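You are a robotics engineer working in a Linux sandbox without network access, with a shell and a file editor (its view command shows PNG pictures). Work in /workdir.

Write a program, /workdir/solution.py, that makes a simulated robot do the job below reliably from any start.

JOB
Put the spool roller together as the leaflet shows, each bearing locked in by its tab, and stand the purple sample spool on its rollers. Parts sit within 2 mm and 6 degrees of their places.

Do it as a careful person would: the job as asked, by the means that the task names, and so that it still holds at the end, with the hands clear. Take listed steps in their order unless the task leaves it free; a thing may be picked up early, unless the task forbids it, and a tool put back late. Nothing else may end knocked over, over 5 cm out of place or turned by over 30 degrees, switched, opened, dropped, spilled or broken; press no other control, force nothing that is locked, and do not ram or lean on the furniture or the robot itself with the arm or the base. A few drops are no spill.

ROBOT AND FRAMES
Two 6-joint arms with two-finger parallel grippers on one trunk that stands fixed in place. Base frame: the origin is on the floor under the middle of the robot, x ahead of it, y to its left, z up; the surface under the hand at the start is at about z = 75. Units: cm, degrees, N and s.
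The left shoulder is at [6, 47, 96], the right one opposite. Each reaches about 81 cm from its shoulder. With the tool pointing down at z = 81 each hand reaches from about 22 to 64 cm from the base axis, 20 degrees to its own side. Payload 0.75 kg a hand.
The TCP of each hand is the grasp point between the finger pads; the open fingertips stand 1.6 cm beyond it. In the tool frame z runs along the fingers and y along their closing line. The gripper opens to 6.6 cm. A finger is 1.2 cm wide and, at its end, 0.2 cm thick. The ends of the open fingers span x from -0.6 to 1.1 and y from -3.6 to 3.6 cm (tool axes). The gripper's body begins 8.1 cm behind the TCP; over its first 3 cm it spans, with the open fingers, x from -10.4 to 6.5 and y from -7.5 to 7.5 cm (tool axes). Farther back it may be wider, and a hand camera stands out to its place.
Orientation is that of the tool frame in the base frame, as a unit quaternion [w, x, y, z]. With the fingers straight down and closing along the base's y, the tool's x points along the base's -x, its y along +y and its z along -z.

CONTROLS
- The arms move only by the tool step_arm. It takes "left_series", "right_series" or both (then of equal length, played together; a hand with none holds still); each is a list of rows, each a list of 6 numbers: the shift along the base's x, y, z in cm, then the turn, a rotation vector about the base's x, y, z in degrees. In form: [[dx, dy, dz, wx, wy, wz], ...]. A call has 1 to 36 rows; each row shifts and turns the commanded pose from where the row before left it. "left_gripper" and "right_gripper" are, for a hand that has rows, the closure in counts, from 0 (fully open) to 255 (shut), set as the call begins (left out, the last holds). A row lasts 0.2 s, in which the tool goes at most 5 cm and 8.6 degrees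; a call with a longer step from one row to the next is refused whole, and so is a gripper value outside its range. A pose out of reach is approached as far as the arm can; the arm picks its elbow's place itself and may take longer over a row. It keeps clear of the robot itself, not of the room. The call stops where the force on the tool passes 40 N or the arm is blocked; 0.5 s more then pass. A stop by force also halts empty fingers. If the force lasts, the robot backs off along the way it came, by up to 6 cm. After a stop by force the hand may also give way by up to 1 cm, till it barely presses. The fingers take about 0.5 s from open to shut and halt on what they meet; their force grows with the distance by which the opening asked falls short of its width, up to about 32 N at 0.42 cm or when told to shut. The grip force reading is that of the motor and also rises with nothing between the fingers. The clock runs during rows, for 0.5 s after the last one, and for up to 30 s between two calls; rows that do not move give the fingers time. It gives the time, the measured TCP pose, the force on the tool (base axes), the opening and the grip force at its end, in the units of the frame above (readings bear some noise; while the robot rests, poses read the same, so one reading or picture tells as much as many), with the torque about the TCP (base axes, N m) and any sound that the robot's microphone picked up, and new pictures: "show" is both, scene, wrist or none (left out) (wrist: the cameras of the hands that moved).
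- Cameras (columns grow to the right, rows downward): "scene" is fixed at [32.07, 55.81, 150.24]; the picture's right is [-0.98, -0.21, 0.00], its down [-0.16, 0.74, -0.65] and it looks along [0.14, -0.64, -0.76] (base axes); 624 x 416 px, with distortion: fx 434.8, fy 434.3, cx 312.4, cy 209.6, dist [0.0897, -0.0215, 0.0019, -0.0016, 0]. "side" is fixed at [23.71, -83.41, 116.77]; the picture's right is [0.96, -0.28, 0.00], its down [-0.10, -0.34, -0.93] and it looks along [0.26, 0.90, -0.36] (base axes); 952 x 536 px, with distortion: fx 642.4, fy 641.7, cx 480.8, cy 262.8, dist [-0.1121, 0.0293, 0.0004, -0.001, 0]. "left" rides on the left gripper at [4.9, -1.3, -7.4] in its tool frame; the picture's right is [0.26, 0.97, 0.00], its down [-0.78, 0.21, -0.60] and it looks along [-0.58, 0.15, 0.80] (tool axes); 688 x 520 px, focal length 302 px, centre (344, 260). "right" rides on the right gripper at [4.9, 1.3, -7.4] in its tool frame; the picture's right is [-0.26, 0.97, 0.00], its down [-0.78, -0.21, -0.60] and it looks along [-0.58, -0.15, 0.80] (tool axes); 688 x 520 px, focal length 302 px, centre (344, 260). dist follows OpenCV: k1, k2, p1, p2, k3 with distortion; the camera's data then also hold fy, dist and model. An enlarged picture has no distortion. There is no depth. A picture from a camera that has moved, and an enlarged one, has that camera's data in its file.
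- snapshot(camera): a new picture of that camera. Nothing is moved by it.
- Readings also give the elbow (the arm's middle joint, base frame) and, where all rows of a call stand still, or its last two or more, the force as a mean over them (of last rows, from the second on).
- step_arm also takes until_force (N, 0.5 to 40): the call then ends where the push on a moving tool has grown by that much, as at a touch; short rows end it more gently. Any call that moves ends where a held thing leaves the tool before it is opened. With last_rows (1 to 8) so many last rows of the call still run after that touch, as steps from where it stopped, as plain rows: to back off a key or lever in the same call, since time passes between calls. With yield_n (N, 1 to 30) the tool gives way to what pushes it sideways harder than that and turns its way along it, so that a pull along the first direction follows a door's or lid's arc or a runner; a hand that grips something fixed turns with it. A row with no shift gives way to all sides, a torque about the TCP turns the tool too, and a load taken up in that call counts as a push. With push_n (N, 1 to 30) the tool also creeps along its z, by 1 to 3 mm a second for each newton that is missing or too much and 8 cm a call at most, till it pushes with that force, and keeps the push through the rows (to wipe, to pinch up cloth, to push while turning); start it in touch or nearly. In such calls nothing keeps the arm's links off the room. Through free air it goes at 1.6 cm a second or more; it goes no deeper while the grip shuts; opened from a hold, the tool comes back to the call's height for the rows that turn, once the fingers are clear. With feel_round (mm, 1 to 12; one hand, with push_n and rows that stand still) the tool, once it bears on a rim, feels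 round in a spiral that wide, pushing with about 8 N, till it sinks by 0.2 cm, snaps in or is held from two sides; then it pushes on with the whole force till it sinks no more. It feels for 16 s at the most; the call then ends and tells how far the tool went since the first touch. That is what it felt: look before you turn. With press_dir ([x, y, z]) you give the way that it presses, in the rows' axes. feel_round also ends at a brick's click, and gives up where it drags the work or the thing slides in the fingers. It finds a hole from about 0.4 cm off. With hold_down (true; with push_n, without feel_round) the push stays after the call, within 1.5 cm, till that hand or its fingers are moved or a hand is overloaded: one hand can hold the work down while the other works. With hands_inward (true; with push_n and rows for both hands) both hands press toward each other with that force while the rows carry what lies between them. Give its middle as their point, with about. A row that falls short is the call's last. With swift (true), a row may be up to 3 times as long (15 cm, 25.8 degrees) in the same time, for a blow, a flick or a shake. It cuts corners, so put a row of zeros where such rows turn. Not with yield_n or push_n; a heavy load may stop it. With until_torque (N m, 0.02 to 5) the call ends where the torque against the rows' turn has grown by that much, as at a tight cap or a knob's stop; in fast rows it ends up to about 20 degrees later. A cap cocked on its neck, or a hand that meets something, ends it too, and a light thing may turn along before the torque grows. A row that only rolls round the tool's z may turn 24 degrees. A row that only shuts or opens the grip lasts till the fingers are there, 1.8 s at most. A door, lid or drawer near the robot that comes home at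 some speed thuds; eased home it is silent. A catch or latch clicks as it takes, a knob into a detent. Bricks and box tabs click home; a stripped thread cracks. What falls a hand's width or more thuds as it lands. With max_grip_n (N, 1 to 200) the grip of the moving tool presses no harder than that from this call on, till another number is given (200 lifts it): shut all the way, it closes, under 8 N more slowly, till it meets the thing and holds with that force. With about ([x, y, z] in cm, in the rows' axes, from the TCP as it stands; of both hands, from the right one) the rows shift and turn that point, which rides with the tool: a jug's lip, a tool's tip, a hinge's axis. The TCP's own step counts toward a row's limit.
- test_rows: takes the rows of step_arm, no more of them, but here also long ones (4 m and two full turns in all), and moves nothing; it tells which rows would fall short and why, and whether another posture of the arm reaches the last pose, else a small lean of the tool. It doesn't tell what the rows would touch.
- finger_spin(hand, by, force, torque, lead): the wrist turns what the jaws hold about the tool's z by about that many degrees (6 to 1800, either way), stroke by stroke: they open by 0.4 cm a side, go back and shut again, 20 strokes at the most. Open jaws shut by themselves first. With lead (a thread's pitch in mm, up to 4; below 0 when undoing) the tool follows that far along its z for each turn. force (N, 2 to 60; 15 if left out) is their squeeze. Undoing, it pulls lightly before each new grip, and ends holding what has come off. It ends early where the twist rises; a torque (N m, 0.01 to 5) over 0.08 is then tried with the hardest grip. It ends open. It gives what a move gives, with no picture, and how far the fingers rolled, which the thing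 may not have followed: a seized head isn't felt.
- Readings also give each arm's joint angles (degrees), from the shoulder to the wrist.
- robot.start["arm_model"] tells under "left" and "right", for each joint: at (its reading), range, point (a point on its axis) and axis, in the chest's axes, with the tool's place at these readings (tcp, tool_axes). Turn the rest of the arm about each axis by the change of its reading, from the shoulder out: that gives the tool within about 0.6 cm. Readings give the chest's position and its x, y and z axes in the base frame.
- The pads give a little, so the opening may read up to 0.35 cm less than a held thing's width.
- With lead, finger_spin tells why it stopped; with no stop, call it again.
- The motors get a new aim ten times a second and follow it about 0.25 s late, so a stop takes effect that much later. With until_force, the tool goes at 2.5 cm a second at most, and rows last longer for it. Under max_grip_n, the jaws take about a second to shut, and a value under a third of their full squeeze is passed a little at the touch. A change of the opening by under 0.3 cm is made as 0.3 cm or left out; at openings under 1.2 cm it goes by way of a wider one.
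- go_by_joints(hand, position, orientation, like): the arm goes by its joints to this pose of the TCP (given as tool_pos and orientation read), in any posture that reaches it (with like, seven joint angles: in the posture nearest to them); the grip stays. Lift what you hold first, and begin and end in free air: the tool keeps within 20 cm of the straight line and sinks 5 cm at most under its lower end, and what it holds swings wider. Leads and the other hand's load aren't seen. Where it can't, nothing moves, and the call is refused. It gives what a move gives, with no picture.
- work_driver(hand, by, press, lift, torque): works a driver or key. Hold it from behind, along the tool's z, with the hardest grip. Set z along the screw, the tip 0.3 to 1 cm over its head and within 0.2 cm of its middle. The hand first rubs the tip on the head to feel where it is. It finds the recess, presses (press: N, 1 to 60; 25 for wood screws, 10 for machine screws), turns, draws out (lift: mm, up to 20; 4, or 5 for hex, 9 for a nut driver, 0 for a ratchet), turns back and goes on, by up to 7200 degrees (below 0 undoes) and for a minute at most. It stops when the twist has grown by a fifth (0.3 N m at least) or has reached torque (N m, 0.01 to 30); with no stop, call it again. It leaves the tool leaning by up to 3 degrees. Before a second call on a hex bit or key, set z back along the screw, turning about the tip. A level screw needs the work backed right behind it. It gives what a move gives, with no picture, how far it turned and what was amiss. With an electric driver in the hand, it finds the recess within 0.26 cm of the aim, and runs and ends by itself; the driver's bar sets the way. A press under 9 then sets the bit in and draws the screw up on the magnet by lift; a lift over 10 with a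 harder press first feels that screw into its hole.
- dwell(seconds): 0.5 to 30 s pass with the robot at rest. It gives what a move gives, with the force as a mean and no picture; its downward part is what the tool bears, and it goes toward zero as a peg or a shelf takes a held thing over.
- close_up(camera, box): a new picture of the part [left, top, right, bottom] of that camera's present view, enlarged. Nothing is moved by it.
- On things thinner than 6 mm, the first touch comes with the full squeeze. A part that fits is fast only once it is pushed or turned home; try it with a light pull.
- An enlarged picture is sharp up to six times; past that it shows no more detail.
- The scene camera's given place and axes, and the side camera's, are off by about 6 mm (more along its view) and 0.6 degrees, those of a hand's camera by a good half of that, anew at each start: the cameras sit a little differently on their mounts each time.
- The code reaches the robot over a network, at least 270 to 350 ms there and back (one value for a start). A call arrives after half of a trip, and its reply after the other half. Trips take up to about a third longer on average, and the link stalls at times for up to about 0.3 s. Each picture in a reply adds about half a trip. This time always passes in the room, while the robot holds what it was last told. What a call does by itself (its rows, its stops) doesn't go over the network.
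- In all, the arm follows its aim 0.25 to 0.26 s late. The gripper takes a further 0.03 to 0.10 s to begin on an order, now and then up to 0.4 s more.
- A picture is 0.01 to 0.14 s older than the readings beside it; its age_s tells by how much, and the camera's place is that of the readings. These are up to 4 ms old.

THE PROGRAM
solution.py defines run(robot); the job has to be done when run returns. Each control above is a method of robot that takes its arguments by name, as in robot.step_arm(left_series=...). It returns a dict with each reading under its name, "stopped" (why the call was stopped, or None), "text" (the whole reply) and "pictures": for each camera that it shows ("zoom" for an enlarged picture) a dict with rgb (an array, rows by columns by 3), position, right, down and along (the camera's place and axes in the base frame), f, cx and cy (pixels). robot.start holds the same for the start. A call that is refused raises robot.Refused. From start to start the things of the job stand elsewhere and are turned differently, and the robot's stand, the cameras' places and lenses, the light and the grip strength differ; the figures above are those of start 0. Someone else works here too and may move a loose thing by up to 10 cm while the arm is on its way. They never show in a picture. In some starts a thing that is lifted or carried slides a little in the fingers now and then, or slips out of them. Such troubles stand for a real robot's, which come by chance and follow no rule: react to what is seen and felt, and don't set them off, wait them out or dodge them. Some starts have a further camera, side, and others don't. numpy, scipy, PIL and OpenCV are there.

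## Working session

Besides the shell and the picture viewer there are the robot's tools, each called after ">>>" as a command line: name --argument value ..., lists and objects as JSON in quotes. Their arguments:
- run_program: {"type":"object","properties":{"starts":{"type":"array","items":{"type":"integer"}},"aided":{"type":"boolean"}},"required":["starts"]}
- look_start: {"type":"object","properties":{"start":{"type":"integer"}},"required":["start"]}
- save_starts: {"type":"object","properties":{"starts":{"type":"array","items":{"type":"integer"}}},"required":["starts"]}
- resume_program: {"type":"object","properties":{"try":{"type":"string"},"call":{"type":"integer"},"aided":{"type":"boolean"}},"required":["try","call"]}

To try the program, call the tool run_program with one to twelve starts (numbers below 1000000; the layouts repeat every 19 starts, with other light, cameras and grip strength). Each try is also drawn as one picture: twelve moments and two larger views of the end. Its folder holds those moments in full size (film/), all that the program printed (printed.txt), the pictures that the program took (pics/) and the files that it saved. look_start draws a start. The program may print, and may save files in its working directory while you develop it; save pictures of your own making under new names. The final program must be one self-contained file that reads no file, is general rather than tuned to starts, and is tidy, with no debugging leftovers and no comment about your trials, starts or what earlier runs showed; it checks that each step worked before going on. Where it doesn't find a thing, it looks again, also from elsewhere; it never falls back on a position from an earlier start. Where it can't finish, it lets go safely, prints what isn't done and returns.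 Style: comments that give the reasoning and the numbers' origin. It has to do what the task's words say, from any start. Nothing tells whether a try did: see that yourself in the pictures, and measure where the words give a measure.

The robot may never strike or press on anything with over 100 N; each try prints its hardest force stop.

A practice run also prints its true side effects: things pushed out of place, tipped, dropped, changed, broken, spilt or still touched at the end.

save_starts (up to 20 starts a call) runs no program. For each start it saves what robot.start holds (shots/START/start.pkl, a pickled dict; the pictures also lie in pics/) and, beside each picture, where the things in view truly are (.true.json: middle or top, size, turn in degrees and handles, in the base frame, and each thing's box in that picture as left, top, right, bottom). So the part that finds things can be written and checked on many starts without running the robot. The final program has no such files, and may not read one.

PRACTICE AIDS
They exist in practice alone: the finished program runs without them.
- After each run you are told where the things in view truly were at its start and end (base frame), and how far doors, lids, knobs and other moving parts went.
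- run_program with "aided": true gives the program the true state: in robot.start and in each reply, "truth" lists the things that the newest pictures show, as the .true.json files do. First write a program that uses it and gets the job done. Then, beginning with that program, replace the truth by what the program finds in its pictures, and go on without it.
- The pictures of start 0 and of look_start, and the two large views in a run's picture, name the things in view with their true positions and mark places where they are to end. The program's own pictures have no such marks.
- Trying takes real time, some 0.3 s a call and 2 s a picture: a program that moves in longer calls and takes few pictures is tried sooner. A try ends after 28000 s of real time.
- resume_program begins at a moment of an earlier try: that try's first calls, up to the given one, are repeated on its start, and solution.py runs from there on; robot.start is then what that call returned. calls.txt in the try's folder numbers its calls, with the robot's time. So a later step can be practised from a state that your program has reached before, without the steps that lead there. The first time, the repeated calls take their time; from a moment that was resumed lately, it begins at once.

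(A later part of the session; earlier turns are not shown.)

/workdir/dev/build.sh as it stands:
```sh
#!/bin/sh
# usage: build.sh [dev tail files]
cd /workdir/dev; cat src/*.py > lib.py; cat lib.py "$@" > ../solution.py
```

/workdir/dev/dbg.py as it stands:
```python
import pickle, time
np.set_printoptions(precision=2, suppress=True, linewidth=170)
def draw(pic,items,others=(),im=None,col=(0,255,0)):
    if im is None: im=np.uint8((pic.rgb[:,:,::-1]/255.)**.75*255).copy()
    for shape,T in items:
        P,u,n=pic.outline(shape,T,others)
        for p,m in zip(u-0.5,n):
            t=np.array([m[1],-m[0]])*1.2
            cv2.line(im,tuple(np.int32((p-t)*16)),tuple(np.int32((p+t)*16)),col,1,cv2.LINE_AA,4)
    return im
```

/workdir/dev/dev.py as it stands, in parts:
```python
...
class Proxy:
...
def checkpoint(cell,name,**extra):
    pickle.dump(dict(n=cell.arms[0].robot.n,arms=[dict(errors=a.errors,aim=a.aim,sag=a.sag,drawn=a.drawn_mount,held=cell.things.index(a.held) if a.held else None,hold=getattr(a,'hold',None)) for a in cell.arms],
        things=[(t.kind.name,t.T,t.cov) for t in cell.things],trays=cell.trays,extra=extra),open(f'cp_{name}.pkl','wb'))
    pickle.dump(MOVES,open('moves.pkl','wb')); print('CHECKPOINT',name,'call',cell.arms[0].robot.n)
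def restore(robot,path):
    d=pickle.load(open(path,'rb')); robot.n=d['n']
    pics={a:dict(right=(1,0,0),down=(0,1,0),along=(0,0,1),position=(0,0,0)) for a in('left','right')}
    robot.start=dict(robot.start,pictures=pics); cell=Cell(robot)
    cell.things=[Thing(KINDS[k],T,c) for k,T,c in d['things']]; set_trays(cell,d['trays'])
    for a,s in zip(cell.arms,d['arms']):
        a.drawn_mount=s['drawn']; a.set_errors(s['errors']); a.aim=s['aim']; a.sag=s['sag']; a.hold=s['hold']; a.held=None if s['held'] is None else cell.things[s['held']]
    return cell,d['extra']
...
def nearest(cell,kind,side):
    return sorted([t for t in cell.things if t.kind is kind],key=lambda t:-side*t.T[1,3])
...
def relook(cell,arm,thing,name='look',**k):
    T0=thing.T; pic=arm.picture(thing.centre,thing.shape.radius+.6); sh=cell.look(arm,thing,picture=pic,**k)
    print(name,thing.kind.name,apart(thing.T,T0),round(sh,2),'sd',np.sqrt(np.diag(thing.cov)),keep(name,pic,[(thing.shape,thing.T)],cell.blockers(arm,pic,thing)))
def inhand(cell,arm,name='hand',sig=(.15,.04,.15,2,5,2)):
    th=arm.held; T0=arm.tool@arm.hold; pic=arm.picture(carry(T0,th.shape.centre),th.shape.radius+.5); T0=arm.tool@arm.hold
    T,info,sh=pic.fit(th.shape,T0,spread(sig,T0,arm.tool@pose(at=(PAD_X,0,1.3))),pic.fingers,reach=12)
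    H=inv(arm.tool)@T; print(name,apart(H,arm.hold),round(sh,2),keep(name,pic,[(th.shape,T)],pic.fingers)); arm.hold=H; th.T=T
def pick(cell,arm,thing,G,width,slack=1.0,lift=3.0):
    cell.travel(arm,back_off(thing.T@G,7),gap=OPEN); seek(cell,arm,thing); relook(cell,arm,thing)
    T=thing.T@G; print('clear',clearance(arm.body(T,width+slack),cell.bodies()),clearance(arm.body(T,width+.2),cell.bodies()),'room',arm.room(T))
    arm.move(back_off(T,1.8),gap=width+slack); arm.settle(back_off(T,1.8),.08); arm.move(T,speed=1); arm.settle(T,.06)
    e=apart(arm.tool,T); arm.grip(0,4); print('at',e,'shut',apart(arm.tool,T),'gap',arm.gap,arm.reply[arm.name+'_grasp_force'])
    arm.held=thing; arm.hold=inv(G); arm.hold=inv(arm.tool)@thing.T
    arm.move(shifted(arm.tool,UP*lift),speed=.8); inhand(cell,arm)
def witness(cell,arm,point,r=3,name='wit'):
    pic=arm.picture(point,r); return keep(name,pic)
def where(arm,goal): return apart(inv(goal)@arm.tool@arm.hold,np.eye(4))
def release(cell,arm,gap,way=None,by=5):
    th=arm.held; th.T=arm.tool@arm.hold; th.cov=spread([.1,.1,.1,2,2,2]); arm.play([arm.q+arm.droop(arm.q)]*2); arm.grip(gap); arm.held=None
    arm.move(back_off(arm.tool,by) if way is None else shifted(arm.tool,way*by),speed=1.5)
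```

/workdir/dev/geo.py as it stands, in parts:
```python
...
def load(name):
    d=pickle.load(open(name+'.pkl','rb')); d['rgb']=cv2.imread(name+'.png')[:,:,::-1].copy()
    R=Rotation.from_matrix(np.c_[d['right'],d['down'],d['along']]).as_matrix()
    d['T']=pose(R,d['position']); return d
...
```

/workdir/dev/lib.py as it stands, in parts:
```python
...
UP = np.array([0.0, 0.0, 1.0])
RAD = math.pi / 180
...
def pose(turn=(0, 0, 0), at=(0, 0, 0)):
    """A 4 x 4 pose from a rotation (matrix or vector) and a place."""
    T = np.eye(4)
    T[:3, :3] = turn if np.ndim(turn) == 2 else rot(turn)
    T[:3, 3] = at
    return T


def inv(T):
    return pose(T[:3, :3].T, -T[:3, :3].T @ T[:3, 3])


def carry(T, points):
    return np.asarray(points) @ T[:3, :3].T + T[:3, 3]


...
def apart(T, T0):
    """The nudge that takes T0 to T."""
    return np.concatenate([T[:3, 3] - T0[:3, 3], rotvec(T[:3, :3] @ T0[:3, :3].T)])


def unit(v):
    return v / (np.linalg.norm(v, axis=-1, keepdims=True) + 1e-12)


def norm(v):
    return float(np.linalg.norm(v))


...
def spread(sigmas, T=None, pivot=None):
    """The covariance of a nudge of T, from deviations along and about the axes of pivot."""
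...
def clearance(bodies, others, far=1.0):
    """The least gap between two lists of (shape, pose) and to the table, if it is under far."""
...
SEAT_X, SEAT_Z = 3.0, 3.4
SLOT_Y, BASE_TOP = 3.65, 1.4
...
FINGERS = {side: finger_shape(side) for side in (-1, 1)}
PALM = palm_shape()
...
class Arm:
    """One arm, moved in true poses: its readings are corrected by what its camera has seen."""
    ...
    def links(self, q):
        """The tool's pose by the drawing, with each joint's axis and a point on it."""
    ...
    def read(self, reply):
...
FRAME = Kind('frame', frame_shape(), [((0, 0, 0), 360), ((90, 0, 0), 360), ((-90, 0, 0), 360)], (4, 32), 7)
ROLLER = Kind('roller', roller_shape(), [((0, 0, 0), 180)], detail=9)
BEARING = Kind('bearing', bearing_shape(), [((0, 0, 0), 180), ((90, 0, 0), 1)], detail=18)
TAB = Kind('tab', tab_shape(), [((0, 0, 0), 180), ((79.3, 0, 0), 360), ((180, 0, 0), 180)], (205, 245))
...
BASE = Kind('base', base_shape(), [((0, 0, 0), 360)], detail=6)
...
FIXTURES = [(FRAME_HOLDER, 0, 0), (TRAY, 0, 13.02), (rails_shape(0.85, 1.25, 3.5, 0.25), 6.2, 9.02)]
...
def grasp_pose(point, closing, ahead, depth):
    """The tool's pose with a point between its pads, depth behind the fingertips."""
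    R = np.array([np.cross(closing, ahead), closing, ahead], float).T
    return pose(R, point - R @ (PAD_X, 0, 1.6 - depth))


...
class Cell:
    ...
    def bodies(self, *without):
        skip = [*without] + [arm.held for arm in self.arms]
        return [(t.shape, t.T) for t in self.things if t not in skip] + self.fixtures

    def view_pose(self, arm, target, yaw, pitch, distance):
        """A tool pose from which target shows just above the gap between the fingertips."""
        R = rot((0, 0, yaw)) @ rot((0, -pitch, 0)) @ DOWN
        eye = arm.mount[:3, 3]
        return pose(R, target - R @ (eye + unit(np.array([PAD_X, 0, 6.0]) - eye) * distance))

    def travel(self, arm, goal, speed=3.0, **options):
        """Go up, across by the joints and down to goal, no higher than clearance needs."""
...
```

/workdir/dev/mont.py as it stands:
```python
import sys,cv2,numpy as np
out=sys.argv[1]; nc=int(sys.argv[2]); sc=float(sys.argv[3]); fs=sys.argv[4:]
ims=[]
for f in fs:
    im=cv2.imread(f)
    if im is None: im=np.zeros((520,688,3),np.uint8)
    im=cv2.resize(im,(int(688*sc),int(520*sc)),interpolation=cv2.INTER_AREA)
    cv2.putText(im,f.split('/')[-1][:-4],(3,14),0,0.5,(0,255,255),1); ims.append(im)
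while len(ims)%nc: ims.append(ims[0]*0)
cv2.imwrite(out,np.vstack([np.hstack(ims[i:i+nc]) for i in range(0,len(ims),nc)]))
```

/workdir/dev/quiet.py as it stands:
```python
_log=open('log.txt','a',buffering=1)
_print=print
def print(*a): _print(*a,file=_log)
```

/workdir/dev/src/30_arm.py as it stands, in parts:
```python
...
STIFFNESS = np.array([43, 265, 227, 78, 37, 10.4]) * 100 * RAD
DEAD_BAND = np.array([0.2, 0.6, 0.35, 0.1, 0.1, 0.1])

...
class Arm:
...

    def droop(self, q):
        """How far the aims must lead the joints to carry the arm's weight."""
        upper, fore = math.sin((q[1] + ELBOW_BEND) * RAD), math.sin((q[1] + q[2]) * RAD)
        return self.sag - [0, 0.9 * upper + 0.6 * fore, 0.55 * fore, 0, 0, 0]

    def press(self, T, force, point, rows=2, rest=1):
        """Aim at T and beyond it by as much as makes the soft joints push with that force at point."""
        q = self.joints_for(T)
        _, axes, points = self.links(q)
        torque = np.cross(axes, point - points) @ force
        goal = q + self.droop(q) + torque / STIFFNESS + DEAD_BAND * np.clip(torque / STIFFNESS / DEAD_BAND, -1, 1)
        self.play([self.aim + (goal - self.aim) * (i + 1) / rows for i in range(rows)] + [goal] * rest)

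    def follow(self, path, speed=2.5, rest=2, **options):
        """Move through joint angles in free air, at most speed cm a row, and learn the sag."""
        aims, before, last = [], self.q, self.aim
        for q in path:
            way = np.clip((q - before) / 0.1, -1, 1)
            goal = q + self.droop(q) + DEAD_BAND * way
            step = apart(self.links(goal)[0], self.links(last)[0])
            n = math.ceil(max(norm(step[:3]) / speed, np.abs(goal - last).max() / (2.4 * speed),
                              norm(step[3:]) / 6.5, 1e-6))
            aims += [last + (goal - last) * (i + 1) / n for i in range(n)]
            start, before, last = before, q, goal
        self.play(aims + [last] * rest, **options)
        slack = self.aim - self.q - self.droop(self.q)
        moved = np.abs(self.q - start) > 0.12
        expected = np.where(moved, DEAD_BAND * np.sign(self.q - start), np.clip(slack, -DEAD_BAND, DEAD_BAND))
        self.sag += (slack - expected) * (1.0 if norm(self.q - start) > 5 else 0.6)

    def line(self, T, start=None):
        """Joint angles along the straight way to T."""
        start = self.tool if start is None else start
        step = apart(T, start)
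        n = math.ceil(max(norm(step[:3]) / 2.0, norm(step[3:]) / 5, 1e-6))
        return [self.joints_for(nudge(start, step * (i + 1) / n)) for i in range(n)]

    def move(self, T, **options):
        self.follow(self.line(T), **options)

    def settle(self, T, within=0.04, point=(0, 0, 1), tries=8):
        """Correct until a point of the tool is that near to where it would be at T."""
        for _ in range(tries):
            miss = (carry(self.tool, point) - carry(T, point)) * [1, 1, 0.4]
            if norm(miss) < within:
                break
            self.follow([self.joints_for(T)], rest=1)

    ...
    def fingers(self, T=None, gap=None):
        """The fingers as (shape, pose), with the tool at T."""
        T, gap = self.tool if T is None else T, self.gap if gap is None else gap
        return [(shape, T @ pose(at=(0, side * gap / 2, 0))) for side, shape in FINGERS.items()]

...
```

```bash
cd /workdir/runs/011_start9; cut -c1-170 log.txt; python3 ../../dev/mont.py m.png 4 0.55 $(ls p0*wit.jpg) $(ls p0*hand.jpg | head -4)
```

```text
seek frame search [0.1  0.11 0.   0.   0.   0.  ] fit [-0.   -0.02 -0.01 -0.19 -0.13 -0.18] 0.89 p001_seek
look frame [ 0.01 -0.    0.    0.01 -0.02  0.02] 0.91 sd [0.01 0.02 0.01 0.19 0.11 0.11] p002_look
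look base [ 0.11 -0.01 -0.05 -0.71 -0.54 -0.04] 0.94 sd [0.01 0.01 0.02 0.2  0.18 0.07] p003_look
look frame [ 0.02  0.03 -0.01 -0.2   0.16 -0.15] 0.91 sd [0.01 0.01 0.01 0.12 0.1  0.05] p004_look
link [ 1.44  0.22  0.01  0.   -0.07  0.03]
CHECKPOINT link call 145
seek roller search [-0.19  0.3   0.    0.    0.    0.  ] fit [ 0.04 -0.02  0.01  0.03 -0.   -0.03] 0.9 p005_seek
look roller [ 0.    0.01 -0.    0.01 -0.   -0.06] 0.88 sd [0.   0.01 0.02 0.17 1.22 0.07] p006_look
clear 0.6068963053762597 0.1418954428571485 room 28.905653661171613
at [ 0.03  0.04 -0.01  0.04 -0.06 -0.  ] shut [-0.    0.05  0.01  0.04 -0.06 -0.  ] gap 1.66 32.7
hand [-0.1   0.   -0.    0.   -0.78  0.32] 0.79 p007_hand
hand [ 0.01  0.01 -0.04  0.06  0.34 -0.29] 0.83 p008_hand
look frame [0. 0. 0. 0. 0. 0.] 0.0 sd [0.01 0.01 0.01 0.12 0.1  0.05] p009_look
look frame [-0.02 -0.09 -0.   -0.15 -0.09  0.16] 0.91 sd [0.01 0.01 0.01 0.1  0.18 0.04] p010_look
frames apart [ 0.06 -7.29 -0.01 -0.34 -0.26  0.24]
CHECKPOINT hoverrollerleft call 164
over [-0.08 -0.12  3.04 -0.3   0.15  0.27]
2.4 [ 0.   -0.11  2.74 -0.55 -0.24 -0.16] [ 0.1 -1.1  1.2] []
1.8 [ 0.02 -0.23  2.69 -0.87 -0.23 -0.17] [-2.1  1.7  6.5] []
1.2 [ 0.02 -0.13  1.52 -0.23 -0.24 -0.2 ] [-0.2  1.2  7.2] []
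0.6 [ 0.03 -0.18  1.38 -0.48 -0.31 -0.21] [-3.9  5.2 14.7] []
0 [ 0.06 -0.33  1.39 -0.8  -0.3  -0.12] [-5.   9.1 23.5] []
F 3 [ 0.05 -0.3   1.39 -0.72 -0.38 -0.21] [-3.9  5.9 19.8] []
F 8 [ 0.07 -0.3   1.38 -0.72 -0.38 -0.21] [-0.6 -1.1 28.4] []
hand [-0.05  0.01  0.25  0.02 -6.55  0.73] 0.32 p012_hand
look roller [0. 0. 0. 0. 0. 0.] 0.39 sd [0.1 0.1 0.1 2.  2.  2. ] p014_look
look frame [ 0.03 -0.01 -0.   -0.65 -0.05 -0.11] 0.9 sd [0.02 0.02 0.03 0.36 0.2  0.23] p015_look
look frame [-0.    0.04  0.02  0.73  0.2   0.07] 0.93 sd [0.02 0.01 0.02 0.16 0.29 0.06] p016_look
look base [-0.06  0.02  0.03  0.16 -0.02 -0.03] 0.86 sd [0.01 0.01 0.02 0.35 0.36 0.14] p017_look
seated [ 0.04 -0.33  1.09  5.87 -0.39 -0.71]
CHECKPOINT rollerleft call 185
seek roller search [-0.14 -0.08  0.    0.    0.    0.  ] fit [ 0.04  0.06 -0.   -0.23  0.    0.03] 0.9 p018_seek
look roller [-0.    0.    0.01  0.03 -0.   -0.02] 0.92 sd [0.   0.   0.01 0.16 1.22 0.06] p019_look
clear -0.5209569808267567 -0.5209569808267567 room 24.78927305717405
at [ 0.02 -0.08  0.   -0.1  -0.01  0.18] shut [ 0.07 -0.06  0.03 -0.18 -0.1   0.18] gap 1.66 33.1
hand [ 0.02  0.06  0.01  0.29 -0.39 -0.09] 0.86 p020_hand
hand [ 0.01  0.01 -0.04  0.03  0.66  0.13] 0.87 p021_hand
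look frame [ 0.04 -0.02 -0.03 -1.35 -0.6   0.23] 0.94 sd [0.01 0.01 0.02 0.1  0.16 0.04] p022_look
look frame [0. 0. 0. 0. 0. 0.] 0.0 sd [0.02 0.01 0.02 0.16 0.29 0.06] p023_look
frames apart [-0.03 -7.21 -0.22  2.46  0.3   0.19]
CHECKPOINT hoverrollerright call 209
over [-0.    0.    3.21 -0.26  0.13 -0.12]
2.4 [-0.07 -0.02  2.27  0.22 -0.21  0.  ] [ 3.2  5.8 -2. ] []
1.8 [ 0.    0.05  2.3   0.46 -0.3   0.  ] [-2.1 -2.8  0.3] []
1.2 [ 0.04  0.06  1.42  0.21 -0.21 -0.01] [-1.1 -4.   1.9] []
0.6 [ 0.   -0.05  0.58 -0.03 -0.13 -0.03] [1.1 1.6 1.1] []
0 [ 0.01  0.04  0.01 -0.02  0.2  -0.12] [ 0.6 -1.4  0.5] []
F 3 [-0.   -0.06 -0.09 -0.18  0.2  -0.04] [ 0.  -1.4  3.8] []
F 8 [-0.01 -0.1  -0.12 -0.18  0.2  -0.13] [ 0.9 -0.6  9.3] []
hand [ 0.03  0.01 -0.06  0.05  1.05  0.09] 0.71 p025_hand
look roller [-0.01  0.02  0.03  0.52  0.05  0.19] 0.81 sd [0.   0.01 0.02 0.36 2.05 0.09] p027_look
look frame [-0.09 -0.04 -0.    2.01  0.1  -0.  ] 0.97 sd [0.01 0.01 0.02 0.12 0.15 0.04] p028_look
look frame [-0.06 -0.   -0.02 -0.26 -0.29 -0.05] 0.89 sd [0.02 0.03 0.03 0.27 0.22 0.23] p029_look
look base [-0.05  0.03  0.01  0.35  0.34  0.08] 0.79 sd [0.01 0.01 0.02 0.39 0.38 0.16] p030_look
seated [-0.05 -0.02 -0.05  1.34  0.16 -0.1 ]
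CHECKPOINT rollerright call 230
t: 374.7
left_tool_pos: [21.58, 21.1, 96.13]
left_orientation: [0.277, 0.44, 0.834, -0.184]
left_contact_force: [0.5, -1.1, -0.1]
left_mean force: [-0.01, -0.73, -0.23]
left_torque: [-0.03, 0.0, 0.01]
left_finger_gap: 2.76
left_grasp_force: 0.1
left_joint angles: [57.3, -28.5, 0.0, 145.2, 6.2, 24.7, -3.1]
left_elbow: [1.11, 54.6, 125.21]
right_tool_pos: [38.02, -0.98, 84.89]
right_orientation: [0.015, 0.647, 0.762, -0.009]
right_contact_force: [0.4, 0.5, -1.5]
right_mean force: [0.27, 0.63, -2.3]
right_torque: [0.07, -0.05, 0.01]
right_finger_gap: 2.76
right_grasp_force: 0.0
right_joint angles: [55.8, 50.7, 0.0, 49.9, -1.6, 80.6, 136.7]
right_elbow: [21.2, -24.69, 110.42]
right joints allow a turn about the tool's z of: [30.0, -310.0]
chest position: [-0.0, -0.01, 96.01]
chest axes: [[1.0, 0.0, 0.0], [0.0, 1.0, 0.0], [0.0, 0.0, 1.0]]
```

View /workdir/runs/011_start9/m.png

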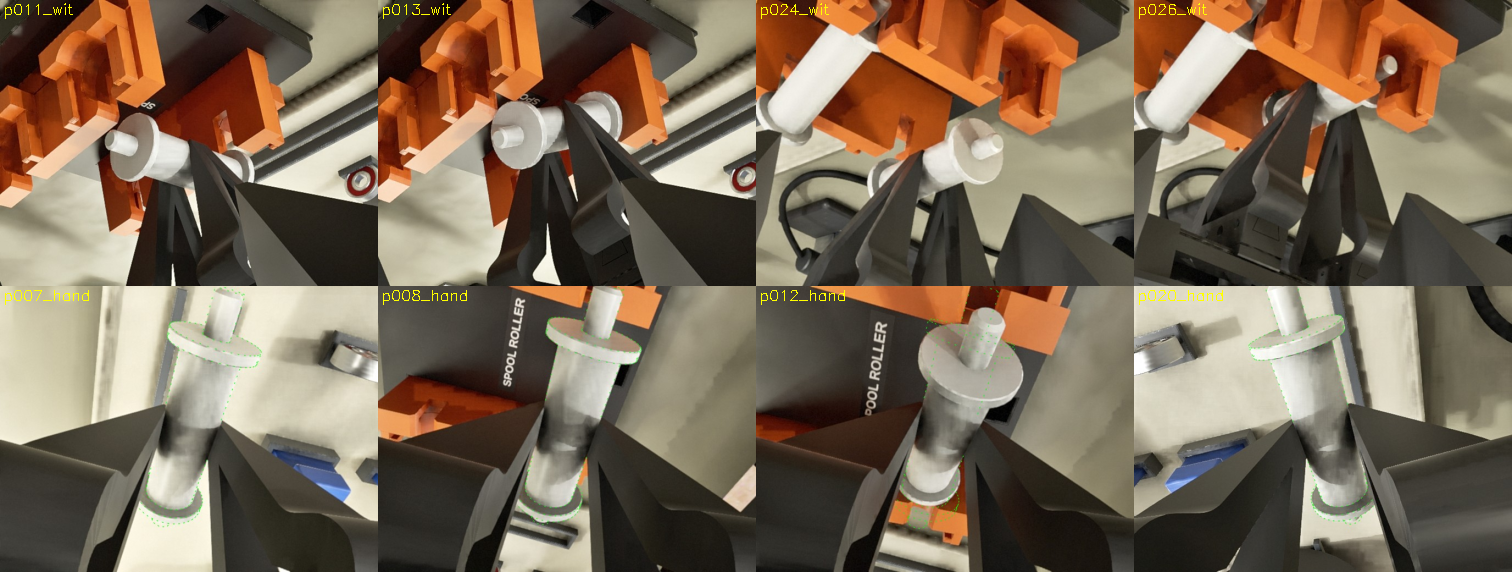

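```bash
cd /workdir/dev; cat > t7.py <<'EOF'
exec(open('lib.py').read()); exec(open('dbg.py').read())
fr=[(FRAME.shape,np.eye(4))]
def fing(T,gap): return [(s,T@pose(at=(0,k*gap/2,0))) for k,s in FINGERS.items()]
up=pose(at=(0,0,80))
fr=[(FRAME.shape,up)]
tray=[(s,pose(at=(x,y,75.4))) for s,x,y in FIXTURES]+[(TAB.shape,pose(at=(x,10.82,75.4))) for x in (0,-5.5)]+[(ROLLER.shape,pose(at=(6.2,9.02,76.7))),(BEARING.shape,pose(at=(-5,6.02,76.5)))]
for cam in (1,-1):
  for lean in (20,30,40,50,60):
    ahead=np.array([0,-math.sin(lean*RAD),-math.cos(lean*RAD)])
    for off,depth in ((0,.2),(.15,.2),(.3,.2),(.45,.2)):
        G=grasp_pose(np.array([0,off,0]),np.array([-cam,0,0.]),ahead,depth)
        ymin=next(y for y in np.arange(.9,2.5,.05) if clearance(fing(up@pose(at=(3,y,3.4))@G,2.5),fr)>0.03 or y>2.4)
        T=pose(at=(0,6.02,76.5))@G
        print('camY %.1f lean %d off %.2f ymin %.2f'%(G[1,0],lean,off,ymin),'pick %.2f'%clearance(fing(T,3.0)+[(PALM,T)],tray),'tip',carry(G,[[-.145,0,1.6],[.85,0,1.6]])[:,1:].ravel())
EOF
python3 t7.py
```

```text
camY -0.9 lean 20 off 0.00 ymin 1.80 pick 0.37 tip [ 0.4  -0.36 -0.54 -0.02]
camY -0.9 lean 20 off 0.15 ymin 1.65 pick 0.38 tip [ 0.55 -0.36 -0.39 -0.02]
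camY -0.9 lean 20 off 0.30 ymin 1.50 pick 0.43 tip [ 0.7  -0.36 -0.24 -0.02]
camY -0.9 lean 20 off 0.45 ymin 1.35 pick 0.43 tip [ 0.85 -0.36 -0.09 -0.02]
camY -0.9 lean 30 off 0.00 ymin 1.80 pick 0.08 tip [ 0.33 -0.42 -0.53  0.08]
camY -0.9 lean 30 off 0.15 ymin 1.65 pick 0.08 tip [ 0.48 -0.42 -0.38  0.08]
camY -0.9 lean 30 off 0.30 ymin 1.50 pick 0.09 tip [ 0.63 -0.42 -0.23  0.08]
camY -0.9 lean 30 off 0.45 ymin 1.35 pick 0.11 tip [ 0.78 -0.42 -0.08  0.08]
camY -0.8 lean 40 off 0.00 ymin 1.75 pick -0.38 tip [ 0.25 -0.47 -0.51  0.17]
camY -0.8 lean 40 off 0.15 ymin 1.60 pick -0.36 tip [ 0.4  -0.47 -0.36  0.17]
camY -0.8 lean 40 off 0.30 ymin 1.45 pick -0.32 tip [ 0.55 -0.47 -0.21  0.17]
camY -0.8 lean 40 off 0.45 ymin 1.30 pick -0.24 tip [ 0.7  -0.47 -0.06  0.17]
camY -0.6 lean 50 off 0.00 ymin 1.70 pick -0.63 tip [ 0.16 -0.51 -0.47  0.25]
camY -0.6 lean 50 off 0.15 ymin 1.55 pick -0.63 tip [ 0.31 -0.51 -0.32  0.25]
camY -0.6 lean 50 off 0.30 ymin 1.40 pick -0.63 tip [ 0.46 -0.51 -0.17  0.25]
camY -0.6 lean 50 off 0.45 ymin 1.25 pick -0.63 tip [ 0.61 -0.51 -0.02  0.25]
camY -0.5 lean 60 off 0.00 ymin 1.65 pick -3.06 tip [ 0.07 -0.53 -0.42  0.33]
camY -0.5 lean 60 off 0.15 ymin 1.50 pick -3.06 tip [ 0.22 -0.53 -0.27  0.33]
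camY -0.5 lean 60 off 0.30 ymin 1.35 pick -3.06 tip [ 0.37 -0.53 -0.12  0.33]
camY -0.5 lean 60 off 0.45 ymin 1.20 pick -3.06 tip [ 0.52 -0.53  0.03  0.33]
camY 0.9 lean 20 off 0.00 ymin 1.80 pick 0.37 tip [-0.53 -0.02  0.4  -0.36]
camY 0.9 lean 20 off 0.15 ymin 1.65 pick 0.38 tip [-0.38 -0.02  0.55 -0.36]
camY 0.9 lean 20 off 0.30 ymin 1.50 pick 0.43 tip [-0.23 -0.02  0.7  -0.36]
camY 0.9 lean 20 off 0.45 ymin 1.35 pick 0.43 tip [-0.08 -0.02  0.85 -0.36]
camY 0.9 lean 30 off 0.00 ymin 1.75 pick 0.40 tip [-0.53  0.07  0.33 -0.42]
camY 0.9 lean 30 off 0.15 ymin 1.60 pick 0.40 tip [-0.38  0.07  0.48 -0.42]
camY 0.9 lean 30 off 0.30 ymin 1.45 pick 0.39 tip [-0.23  0.07  0.63 -0.42]
camY 0.9 lean 30 off 0.45 ymin 1.30 pick 0.40 tip [-0.08  0.07  0.78 -0.42]
camY 0.8 lean 40 off 0.00 ymin 1.75 pick -0.34 tip [-0.51  0.16  0.25 -0.47]
camY 0.8 lean 40 off 0.15 ymin 1.60 pick -0.33 tip [-0.36  0.16  0.4  -0.47]
camY 0.8 lean 40 off 0.30 ymin 1.45 pick -0.32 tip [-0.21  0.16  0.55 -0.47]
camY 0.8 lean 40 off 0.45 ymin 1.30 pick -0.24 tip [-0.06  0.16  0.7  -0.47]
camY 0.6 lean 50 off 0.00 ymin 1.70 pick -0.56 tip [-0.47  0.25  0.17 -0.51]
camY 0.6 lean 50 off 0.15 ymin 1.55 pick -0.53 tip [-0.32  0.25  0.32 -0.51]
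camY 0.6 lean 50 off 0.30 ymin 1.40 pick -0.45 tip [-0.17  0.25  0.47 -0.51]
camY 0.6 lean 50 off 0.45 ymin 1.25 pick -0.38 tip [-0.02  0.25  0.62 -0.51]
camY 0.5 lean 60 off 0.00 ymin 1.65 pick -0.60 tip [-0.42  0.33  0.08 -0.53]
camY 0.5 lean 60 off 0.15 ymin 1.50 pick -0.58 tip [-0.27  0.33  0.23 -0.53]
camY 0.5 lean 60 off 0.30 ymin 1.35 pick -0.55 tip [-0.12  0.33  0.38 -0.53]
camY 0.5 lean 60 off 0.45 ymin 1.20 pick -0.51 tip [ 0.03  0.33  0.53 -0.53]
```

```bash
cd /workdir/dev; grep -n "log" e5.py | head; python3 -c "
import pickle
l=pickle.load(open('../runs/008_start19/log.pkl','rb'))[0]
print(len(l)); print(l[3])
"
```

```text
12:    arms=[Arm(robot,'left'),Arm(robot,'right')]; cal=Calibration(arms); log=[]
28:            go(arm,T); log.append((arm.name,arm.aim.copy(),arm.q.copy(),arm.sag.copy())); t0=time.process_time()
52:                go(arm,best); log.append((arm.name,arm.aim.copy(),arm.q.copy(),arm.sag.copy()))
56:    pickle.dump((log,[a.errors for a in arms],marks,[(v[0].name,)+v[1:] for v in cal.views],[a.drawn_mount for a in arms]),open('log.pkl','wb'))
26
('left', array([ 46.04787543,  49.18226835,  39.32633959, -12.18286326,
        99.08656203, -71.88528836]), array([ 46.09210141,  49.45986489,  39.95738019, -11.95981435,
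        98.81874154, -72.19382395]), array([-0.24422598, -0.87759654, -0.9810406 , -0.12304892,  0.36782049,
        0.20853559]))
```

```bash
cd /workdir/dev; cat > t8.py <<'EOF'
exec(open('lib.py').read()); exec(open('dbg.py').read())
import glob
def mk(name):
    a=Arm.__new__(Arm); a.name=name; a.side=1 if name=='left' else -1; a.shoulder=np.array([6,47.*a.side,96]); a.signs=np.array([-a.side,1,1,-a.side,1,-a.side]); return a
A={n:mk(n) for n in('left','right')}
D=[]
for i,f in enumerate(sorted(glob.glob('../runs/008_*/log.pkl'))):
    l=pickle.load(open(f,'rb'))[0]
    for p,c in zip(l,l[1:]):
        if p[0]==c[0]: D.append((i,c[0],c[1],c[2],c[2]-p[2]))
print(len(D))
for j in range(6):
    X=[];Y=[];G=[]
    for i,n,aim,q,dq in D:
        if abs(dq[j])<2: continue
        T,ax,pt=A[n].links(q); g=-UP
        tq=lambda v: np.cross(v,g)@ax[j]
        f=[np.sign(dq[j]),1]
        if j>=1: f+=[tq(T[:3,2])*(j<5),tq(T[:3,0])]
        if j in(1,2): f+=[tq(ax[3]*A[n].signs[3])]
        if j==1: f+=[tq(unit(pt[2]-pt[1]))]
        X.append(f);Y.append(aim[j]-q[j]);G.append(i*2+(n=='left'))
    X,Y,G=map(np.array,(X,Y,G)); c=np.linalg.lstsq(X,Y,rcond=None)[0]; r=Y-X@c
    gm=np.array([r[G==g].mean() for g in G]); fr=[ (r[G==g]*X[G==g,0]).mean()+c[0] for g in np.unique(G)]
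    print(j,len(Y),c,'res',r.std().round(2),'within',(r-gm).std().round(2),'group mean sd',gm.std().round(2),'fric sd',np.std(fr).round(2))
EOF
python3 t8.py
```

```text
285
0 249 [0.19 0.03] res 0.14 within 0.13 group mean sd 0.06 fric sd 0.04
1 241 [ 0.72  0.89 -0.32 -0.   -1.56 -0.76] res 0.22 within 0.2 group mean sd 0.09 fric sd 0.06
2 279 [ 0.43 -0.41  0.09  0.04 -0.17] res 0.36 within 0.34 group mean sd 0.12 fric sd 0.1
3 264 [ 0.09  0.   -0.62  0.01] res 0.19 within 0.18 group mean sd 0.06 fric sd 0.05
4 275 [ 0.08  0.03 -0.44 -0.  ] res 0.26 within 0.25 group mean sd 0.08 fric sd 0.07
5 269 [0.32 0.01 0.   0.26] res 0.21 within 0.2 group mean sd 0.07 fric sd 0.05
```

```bash
cd /workdir/dev; sed -i 's/f=\[np.sign(dq\[j\]),1\]/f=[np.sign(dq[j])]/; s/tq(T\[:3,2\])\*(j<5),tq(T\[:3,0\])/tq(T[:3,2]) if j<5 else tq(T[:3,0])/' t8.py; python3 t8.py
python3 - <<'EOF'
import re
p='/workdir/dev/src/30_arm.py'; s=open(p).read()
a=s.index('    def droop'); b=s.index('    def press')
s=s[:a]+'''    def droop(self, q):
        """How far the aims must lead the joints to carry the arm's weight."""
        T, axes, points = self.links(q)
        levers = np.array([unit(points[2] - points[1]), unit(points[3] - points[2]), T[:3, 2], T[:3, 0]])
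        return self.sag + (axes * (WEIGHT @ np.cross(levers, UP))).sum(1)

'''+s[b:]
s=s.replace("DEAD_BAND = np.array([0.2, 0.6, 0.35, 0.1, 0.1, 0.1])","""DEAD_BAND = np.array([0.2, 0.72, 0.43, 0.1, 0.1, 0.3])
WEIGHT = np.array([[0, 0, 0, 0], [0.75, 0.65, 0.2, 0], [0, 0.6, 0.1, 0], [0, 0, 0.62, 0], [0, 0, 0.44, 0], [0, 0, 0, -0.26]])""")
open(p,'w').write(s)
EOF
```

```text
285
0 249 [0.18] res 0.14 within 0.13 group mean sd 0.06 fric sd 0.04
1 241 [ 0.73 -0.09 -0.46 -1.01] res 0.22 within 0.2 group mean sd 0.09 fric sd 0.06
2 279 [ 0.42  0.01 -0.62] res 0.36 within 0.34 group mean sd 0.12 fric sd 0.1
3 264 [ 0.09 -0.63] res 0.19 within 0.18 group mean sd 0.06 fric sd 0.06
4 275 [ 0.08 -0.52] res 0.26 within 0.25 group mean sd 0.08 fric sd 0.07
5 269 [0.32 0.23] res 0.21 within 0.2 group mean sd 0.07 fric sd 0.05
```

```bash
cd /workdir/dev; python3 - <<'EOF'
p='/workdir/dev/src/30_arm.py'; s=open(p).read()
s=s.replace("[0.75, 0.65, 0.2, 0], [0, 0.6, 0.1, 0], [0, 0, 0.62, 0], [0, 0, 0.44, 0], [0, 0, 0, -0.26]","[1.0, 0.46, 0.09, 0], [0, 0.62, 0, 0], [0, 0, 0.63, 0], [0, 0, 0.52, 0], [0, 0, 0, -0.23]")
s=s.replace("self.sag += (slack - expected) * (1.0 if norm(self.q - start) > 5 else 0.6)","self.sag += (slack - expected) * learn")
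s=s.replace("def follow(self, path, speed=2.5, rest=2, **options):","def follow(self, path, speed=2.5, rest=2, learn=0.25, **options):")
open(p,'w').write(s)
EOF
cat > x.py <<'EOF'
def sound(arm): 
    t=arm.reply['text']; return [l for l in t.split('\n') if any(w in l.lower() for w in ('click','sound','hear','thud','snap'))]
def about(pivot,turn,by=(0,0,0)): return pose(turn,np.add(pivot,by))@pose(at=-np.array(pivot,float))
def glide(arm,Ts,speed=.25,learn=0,rest=1):
    path=[];T0=arm.tool
    for T in Ts: path+=arm.line(T,T0); T0=T
    arm.follow(path,speed=speed,learn=learn,rest=rest)
EOF
cat > e9.py <<'EOF'
def run(robot):
    robot=Proxy(robot); cell,_=restore(robot,'/workdir/runs/011_start9/cp_hoverrollerleft.pkl')
    for a in cell.arms: a.sag*=0
    base=nearest(cell,BASE,1)[0]; fl,fr=nearest(cell,FRAME,1)
    for arm in cell.arms:
        s=arm.side; other=cell.arms[s>0]
        ro=arm.held or nearest(cell,ROLLER,s)[0]
        if s<0:
            if ro.T[1,1]<0: ro.T=ro.T@pose((0,0,180))
            cell.travel(other,cell.view_pose(other,base.centre+[0,0,3],60*s,40,40))
            pick(cell,arm,ro,grasp_pose(np.zeros(3),np.array([-s,0,0]),-UP,0.45),1.8,1.5)
        def goal():
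            a=carry(fl.T,(-s*SEAT_X,0,SEAT_Z)); b=carry(fr.T,(s*SEAT_X,0,SEAT_Z)); y=unit(a-b); x=unit(np.cross(y,UP))
            return pose(np.array([x,y,np.cross(x,y)]).T,(a+b)/2)
        def tool(up,th=0,dy=0): return goal()@about((0,-3*s,0),(th*s,0,0),(0,dy*s,up))@inv(arm.hold)
        if s<0: cell.travel(arm,tool(5)); inhand(cell,arm); relook(cell,arm,fl)
        pt=carry(arm.hold,(0,-3*s,-1.3))
        arm.move(tool(3.3,9,.15)); arm.settle(tool(3.3,9,.15),.1,pt,3); print('over',where(arm,goal()))
        for a in ((2.3,9,.15),(2.3,9,-.15),(2.1,0,-.15),(1.0,0,-.05),(0,0,0)):
            glide(arm,[tool(*a)]); print(a,apart(arm.tool,tool(*a)),arm.force,sound(arm))
        inhand(cell,arm)
        release(cell,arm,2.8,UP,6); relook(cell,arm,ro); relook(cell,arm,fl); relook(cell,arm,fr); relook(cell,arm,base); print('seated',apart(inv(goal())@ro.T,np.eye(4)))
        cell.travel(arm,cell.view_pose(arm,base.centre+[0,0,3],-60*s,40,40))
        checkpoint(cell,'roller'+arm.name)
    for arm,frame,cam in ((cell.arms[0],fl,1),(cell.arms[1],fr,1)):
        s=arm.side; other=cell.arms[s>0]
        be=[b for b in nearest(cell,BEARING,s)[:2]]; be=max(be,key=lambda b:b.T[0,3])
        if be.T[1,1]*s<0: be.T=be.T@pose((0,0,180))
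        lean=25; ahead=np.array([0,-math.sin(lean*RAD),-math.cos(lean*RAD)])
        G=grasp_pose(np.array([0,.4,0]),np.array([cam,0,0.]),ahead,.35)
        seat=lambda y,up=0: frame.T@pose(at=(s*SEAT_X,y,SEAT_Z+up))
        cell.travel(other,cell.view_pose(other,seat(1)[:3,3]+[3,0,0],75*s,35,38))
        pick(cell,arm,be,G,2.2,1.2)
        tool=lambda y,up: seat(y,up)@inv(arm.hold)
        cell.travel(arm,tool(3,3)); inhand(cell,arm); relook(cell,arm,frame); print('clear',[round(clearance(arm.fingers(tool(y,0),2.5),cell.bodies()),2) for y in (1.3,1.4,1.5,1.6)])
        arm.move(tool(1.9,.5)); arm.settle(tool(1.9,.5),.1,tries=3); print('over',where(arm,seat(0)))
        glide(arm,[tool(1.45,.2),tool(1.45,-.1)]); print('down',where(arm,seat(0)),arm.force); witness(cell,other,seat(1)[:3,3],4)
        inhand(cell,arm); release(cell,arm,3.0,None,3.5); relook(cell,arm,be); print('on cradle',apart(inv(seat(0))@be.T,np.eye(4)))
        checkpoint(cell,'cradle'+arm.name)
        lean=45; ahead=np.array([0,-math.sin(lean*RAD),-math.cos(lean*RAD)])
        P=grasp_pose(np.array([0,.35,0]),np.array([cam,0,0.]),ahead,0)@pose(at=(.5*cam,0,0))
        arm.move(seat(2.4,1.5)@P,gap=.8); relook(cell,arm,frame); arm.move(seat(1.9)@P); arm.settle(seat(1.9)@P,.1,tries=3)
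        tip=lambda: carry(inv(seat(0))@arm.tool@inv(P),np.zeros(3))
        for y in (1.4,1.0,.6,.2):
            glide(arm,[seat(y)@P]); print(y,tip(),arm.force,sound(arm))
        witness(cell,other,seat(1)[:3,3],4); witness(cell,arm,seat(.5)[:3,3],2.5)
        for y in (-.1,-.4):
            glide(arm,[seat(y)@P]); print(y,tip(),arm.force,sound(arm))
        glide(arm,[seat(1.5,.3)@P,seat(3,2.5)@P],1.5); be.T=seat(.4); be.cov=spread([.05,.2,.05,2,2,2],be.T)
        relook(cell,arm,frame,drift=(.3,.3,.05,1,1,2)); be.T=seat(.3); relook(cell,arm,be); print('pushed',apart(inv(seat(0))@be.T,np.eye(4)))
        cell.travel(arm,cell.view_pose(arm,base.centre+[0,0,3],-60*s,40,40))
        base.T=frame.T@inv(pose((0,0,90-90*s),(0,s*SLOT_Y,.53)))
        o=fr if s>0 else fl; o.T=base.T@pose((0,0,90+90*s),(0,-s*SLOT_Y,.53))
        checkpoint(cell,'bearing'+arm.name)
EOF
./build.sh dbg.py quiet.py dev.py x.py e9.py
```

```text
(no output)
```

>>> resume_program --try "011_start9" --call 164

```text
start 9: the program ran to its end; ended at 515 s after 134 calls; force stops 0; side effects: none; picture: runs/012_start9/film.png
truly, at the start (base frame, cm): roller base middle [35.3, -0.3, 75.7], turned -85.0 degrees; side frame middle [32.7, 12.9, 77.9], turned 88.0 degrees; roller middle [39.1, 21.0, 76.7], turned -92.0 degrees; small bearing middle [27.8, 18.4, 76.5], turned -92.0 degrees; locking tab middle [27.5, 23.2, 77.2], turned -92.0 degrees; small bearing middle [32.8, 18.2, 76.5], turned -92.0 degrees; locking tab middle [33.0, 23.0, 77.2], turned -92.0 degrees; side frame middle [32.0, -15.2, 77.9], turned -91.0 degrees; roller middle [38.1, -23.7, 76.7], turned -91.0 degrees; small bearing middle [26.9, -20.4, 76.5], turned -91.0 degrees; locking tab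 middle [26.3, -25.2, 77.2], turned -91.0 degrees; small bearing middle [31.9, -20.5, 76.5], turned -91.0 degrees; locking tab middle [31.8, -25.3, 77.2], turned -91.0 degrees; filament guide middle [33.3, 33.2, 77.7], turned -92.0 degrees; sample spool middle [31.7, -36.3, 82.0], turned -91.0 degrees; spool tray middle [31.8, -27.5, 75.6], turned -91.0 degrees
truly, at the end (base frame, cm): roller base middle [35.3, -0.5, 75.7], turned -85.0 degrees; side frame middle [34.9, 3.7, 77.9], turned 95.0 degrees; roller middle [32.2, -0.8, 78.8], turned -86.0 degrees; small bearing middle [27.7, 18.6, 76.5], turned -92.0 degrees; locking tab middle [27.3, 23.5, 77.2], turned -92.0 degrees; small bearing middle [37.9, 4.2, 78.8], turned -86.0 degrees; locking tab middle [32.8, 23.3, 77.2], turned -92.0 degrees; side frame middle [35.6, -4.8, 77.9], turned -86.0 degrees; roller middle [38.3, -0.3, 78.8], turned -86.0 degrees; small bearing middle [26.8, -20.5, 76.5], turned -91.0 degrees; locking tab middle [26.2, -25.3, 77.2], turned -91.0 degrees; small bearing middle [38.6, -4.7, 78.8], turned -86.0 degrees; locking tab middle [31.7, -25.4, 77.2], turned -91.0 degrees; filament guide middle [33.2, 33.5, 77.7], turned -92.0 degrees; sample spool middle [31.5, -36.4, 82.0], turned -91.0 degrees; roller tray middle [32.9, 25.5, 75.6], turned -92.0 degrees
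```

```bash
cd /workdir/runs/012_start9; cut -c1-150 log.txt | sed 's/sd \[.*\]//'; python3 ../../dev/mont.py m.png 3 0.7 $(ls p0*wit.jpg)
```

```text
over [-0.04  0.15  3.81  9.1   0.14  0.07]
(2.3, 9, 0.15) [-0.04  0.02 -0.11 -0.07 -0.   -0.15] [ 1.  -2.3  0.6] []
(2.3, 9, -0.15) [ 0.11 -0.03 -0.16 -0.24 -0.03 -0.05] [ 0.5  0.3 -0.2] []
(2.1, 0, -0.15) [-0.05 -0.09 -0.12  0.27 -0.07 -0.32] [ 4.2 -7.3 -1.7] []
(1.0, 0, -0.05) [-0.05 -0.07  0.02 -0.14 -0.01 -0.21] [ 0.7 -1.2  2.2] []
(0, 0, 0) [ 0.02 -0.11  0.03 -0.15  0.    0.  ] [-0.6 -0.1  1.7] []
hand [ 0.05 -0.01 -0.07 -0.04  0.94 -0.21] 0.75 p001_hand
look roller [-0.04  0.02  0.15  4.36  0.48 -0.55] 0.78  p002_look
look frame [ 0.02 -0.04 -0.01  0.22 -0.18  0.26] 0.89  p003_look
look frame [-0.05  0.01  0.01  0.08  0.11 -0.04] 0.87  p004_look
look base [-0.07  0.04  0.04 -0.13  0.04  0.06] 0.89  p005_look
seated [ 0.04 -0.17  0.21  3.44  0.1   0.01]
CHECKPOINT rollerleft call 182
seek roller search [-0.14 -0.07  0.    0.    0.    0.  ] fit [ 0.06  0.05 -0.01 -0.14  0.    0.08] 0.9 p006_seek
look roller [ 0.   -0.    0.    0.   -0.   -0.02] 0.9  p007_look
clear -0.5394674231037886 -0.5394674231037886 room 24.727850025157636
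at [ 0.07  0.04  0.04  0.07 -0.09 -0.11] shut [ 0.07  0.05  0.05  0.07 -0.09  0.13] gap 1.66 32.5
hand [-0.02  0.06  0.01  0.27 -0.4  -0.17] 0.85 p008_hand
hand [0.02 0.   0.09 0.02 0.66 0.01] 0.9 p009_hand
look frame [ 0.01 -0.   -0.04 -0.24 -0.42 -0.17] 0.93  p010_look
over [ 0.04 -0.11  3.93 -8.8  -0.16 -0.11]
(2.3, 9, 0.15) [-0.05 -0.1  -0.27 -0.29  0.15  0.  ] [1.  1.3 0.8] []
(2.3, 9, -0.15) [ 0.01  0.01 -0.05 -0.21  0.08  0.05] [-4.4 -7.5  0.1] []
(2.1, 0, -0.15) [-0.14  0.1  -0.24 -0.28  0.13  0.21] [ 3.5  7.2 -1. ] []
(1.0, 0, -0.05) [ 0.1  -0.06 -0.09 -0.09 -0.19  0.02] [1.3 0.7 1.3] []
(0, 0, 0) [ 0.06 -0.07 -0.03 -0.13  0.29 -0.23] [-0.3 -1.4  2.4] []
hand [ 0.03  0.01 -0.05  0.01  0.8   0.2 ] 0.75 p011_hand
look roller [ 0.07  0.12 -0.01  0.26  0.02  0.16] 0.87  p012_look
look frame [-0.01 -0.    0.03  0.03  0.11 -0.2 ] 0.94  p013_look
look frame [-0.01  0.02 -0.02  0.13 -0.19 -0.32] 0.93  p014_look
look base [-0.05 -0.01 -0.01  0.62  0.21 -0.29] 0.99  p015_look
seated [-0.01  0.01 -0.02  0.79  0.24 -0.11]
CHECKPOINT rollerright call 221
seek bearing search [-0.07  0.34  0.    0.    0.    0.  ] fit [-0.04 -0.05 -0.02  0.17 -0.   -0.24] 0.8 p016_seek
look bearing [ 0.   -0.   -0.01  0.03 -0.    0.03] 0.79  p017_look
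clear 0.3635011244169969 0.10941099999999926 room 10.693984604476888
at [ 0.03  0.01 -0.06  0.08  0.06  0.2 ] shut [ 0.05 -0.04 -0.06  0.08 -0.05 -0.28] gap 2.07 32.9
hand [-0.08  0.06 -0.01  0.48  0.48  0.25] 0.81 p018_hand
hand [-0.01  0.    0.02 -0.15  0.32 -0.34] 0.8 p019_hand
look frame [ 0.02  0.06 -0.   -0.05  0.    0.25] 0.93  p020_look
clear [np.float64(-0.04), np.float64(0.04), np.float64(0.09), np.float64(0.12)]
over [ 0.05  1.93  0.33  0.09 -0.13  0.02]
down [ 0.05  1.53 -0.06 -0.25  0.08  0.15] [-1.2  0.3  1.8]
hand [ 0.01 -0.   -0.03  0.08 -0.32  0.2 ] 0.78 p022_hand
look bearing [-0.01 -0.02  0.04 -0.03 -0.01 -0.65] 0.78  p023_look
on cradle [ 0.04  1.54 -0.05 -0.49  0.02 -0.7 ]
CHECKPOINT cradleleft call 245
look frame [ 0.04 -0.07 -0.02 -0.4  -0.11  0.01] 0.92  p024_look
1.4 [0.12 1.5  0.  ] [-2.3  3.6  0.9] []
1.0 [ 0.08  1.12 -0.02] [-1.5  2.5  1.9] []
0.6 [ 0.13  0.64 -0.  ] [-3.   3.4  2.1] []
0.2 [0.16 0.49 0.05] [-3.7  3.9  1.8] []
-0.1 [0.36 0.19 0.08] [-4.9  7.   5.4] []
-0.4 [0.48 0.   0.09] [-4.1  6.9  4.5] []
look frame [ 0.18 -0.29 -0.02  0.15 -0.03 -1.25] 0.92  p027_look
look bearing [0. 0. 0. 0. 0. 0.] 0.46  p028_look
pushed [0.  0.3 0.  0.  0.  0. ]
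CHECKPOINT bearingleft call 261
seek bearing search [-0.09 -0.12  0.    0.    0.    0.  ] fit [ 0.04  0.09 -0.   -0.28  0.    0.14] 0.84 p029_seek
look bearing [ 0.01 -0.01  0.01  0.01 -0.    0.05] 0.84  p030_look
clear 0.5021290957855294 0.10941100000000303 room 6.811663920646911
at [ 0.02 -0.    0.11  0.13  0.02 -0.19] shut [ 0.05  0.04  0.12  0.05 -0.17  0.27] gap 2.07 32.7
hand [ 0.09 -0.06 -0.04  0.12  0.12 -0.19] 0.82 p031_hand
hand [-0.01 -0.    0.02 -0.01  0.27 -0.04] 0.8 p032_hand
look frame [-0.08  0.14 -0.02  0.02  0.3  -0.8 ] 0.95  p033_look
clear [np.float64(-0.15), np.float64(-0.11), np.float64(-0.01), np.float64(0.09)]
over [-0.07  1.93  0.49  0.1   0.09 -0.09]
down [-0.18  1.6   0.01 -0.06  0.06 -0.25] [-1.1 -0.9  2.9]
hand [-0.01 -0.    0.01  0.07  0.14  0.11] 0.79 p035_hand
look bearing [0. 0. 0. 0. 0. 0.] 0.36  p036_look
on cradle [-0.11  1.43 -0.    0.2  -0.   -0.31]
CHECKPOINT cradleright call 282
look frame [-0.25 -0.01  0.03  0.27  0.14 -0.58] 0.9  p037_look
1.4 [-0.08  1.34  0.07] [-3.3 -2.3  1.4] []
1.0 [-0.08  1.08  0.12] [-2.8 -2.1  2.3] []
0.6 [-0.06  0.59  0.1 ] [-2.5 -3.1  1.3] []
0.2 [-0.32  0.47  0.11] [-3.1 -4.   2.1] []
-0.1 [-0.53  0.35  0.07] [-3.5 -5.2  2.8] []
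-0.4 [-0.56  0.16 -0.  ] [-2.7 -5.6  2.6] []
look frame [ 0.11  0.23 -0.02 -0.14 -0.01  1.23] 0.92  p040_look
look bearing [0. 0. 0. 0. 0. 0.] 0.33  p041_look
pushed [0.  0.3 0.  0.  0.  0. ]
CHECKPOINT bearingright call 298
```

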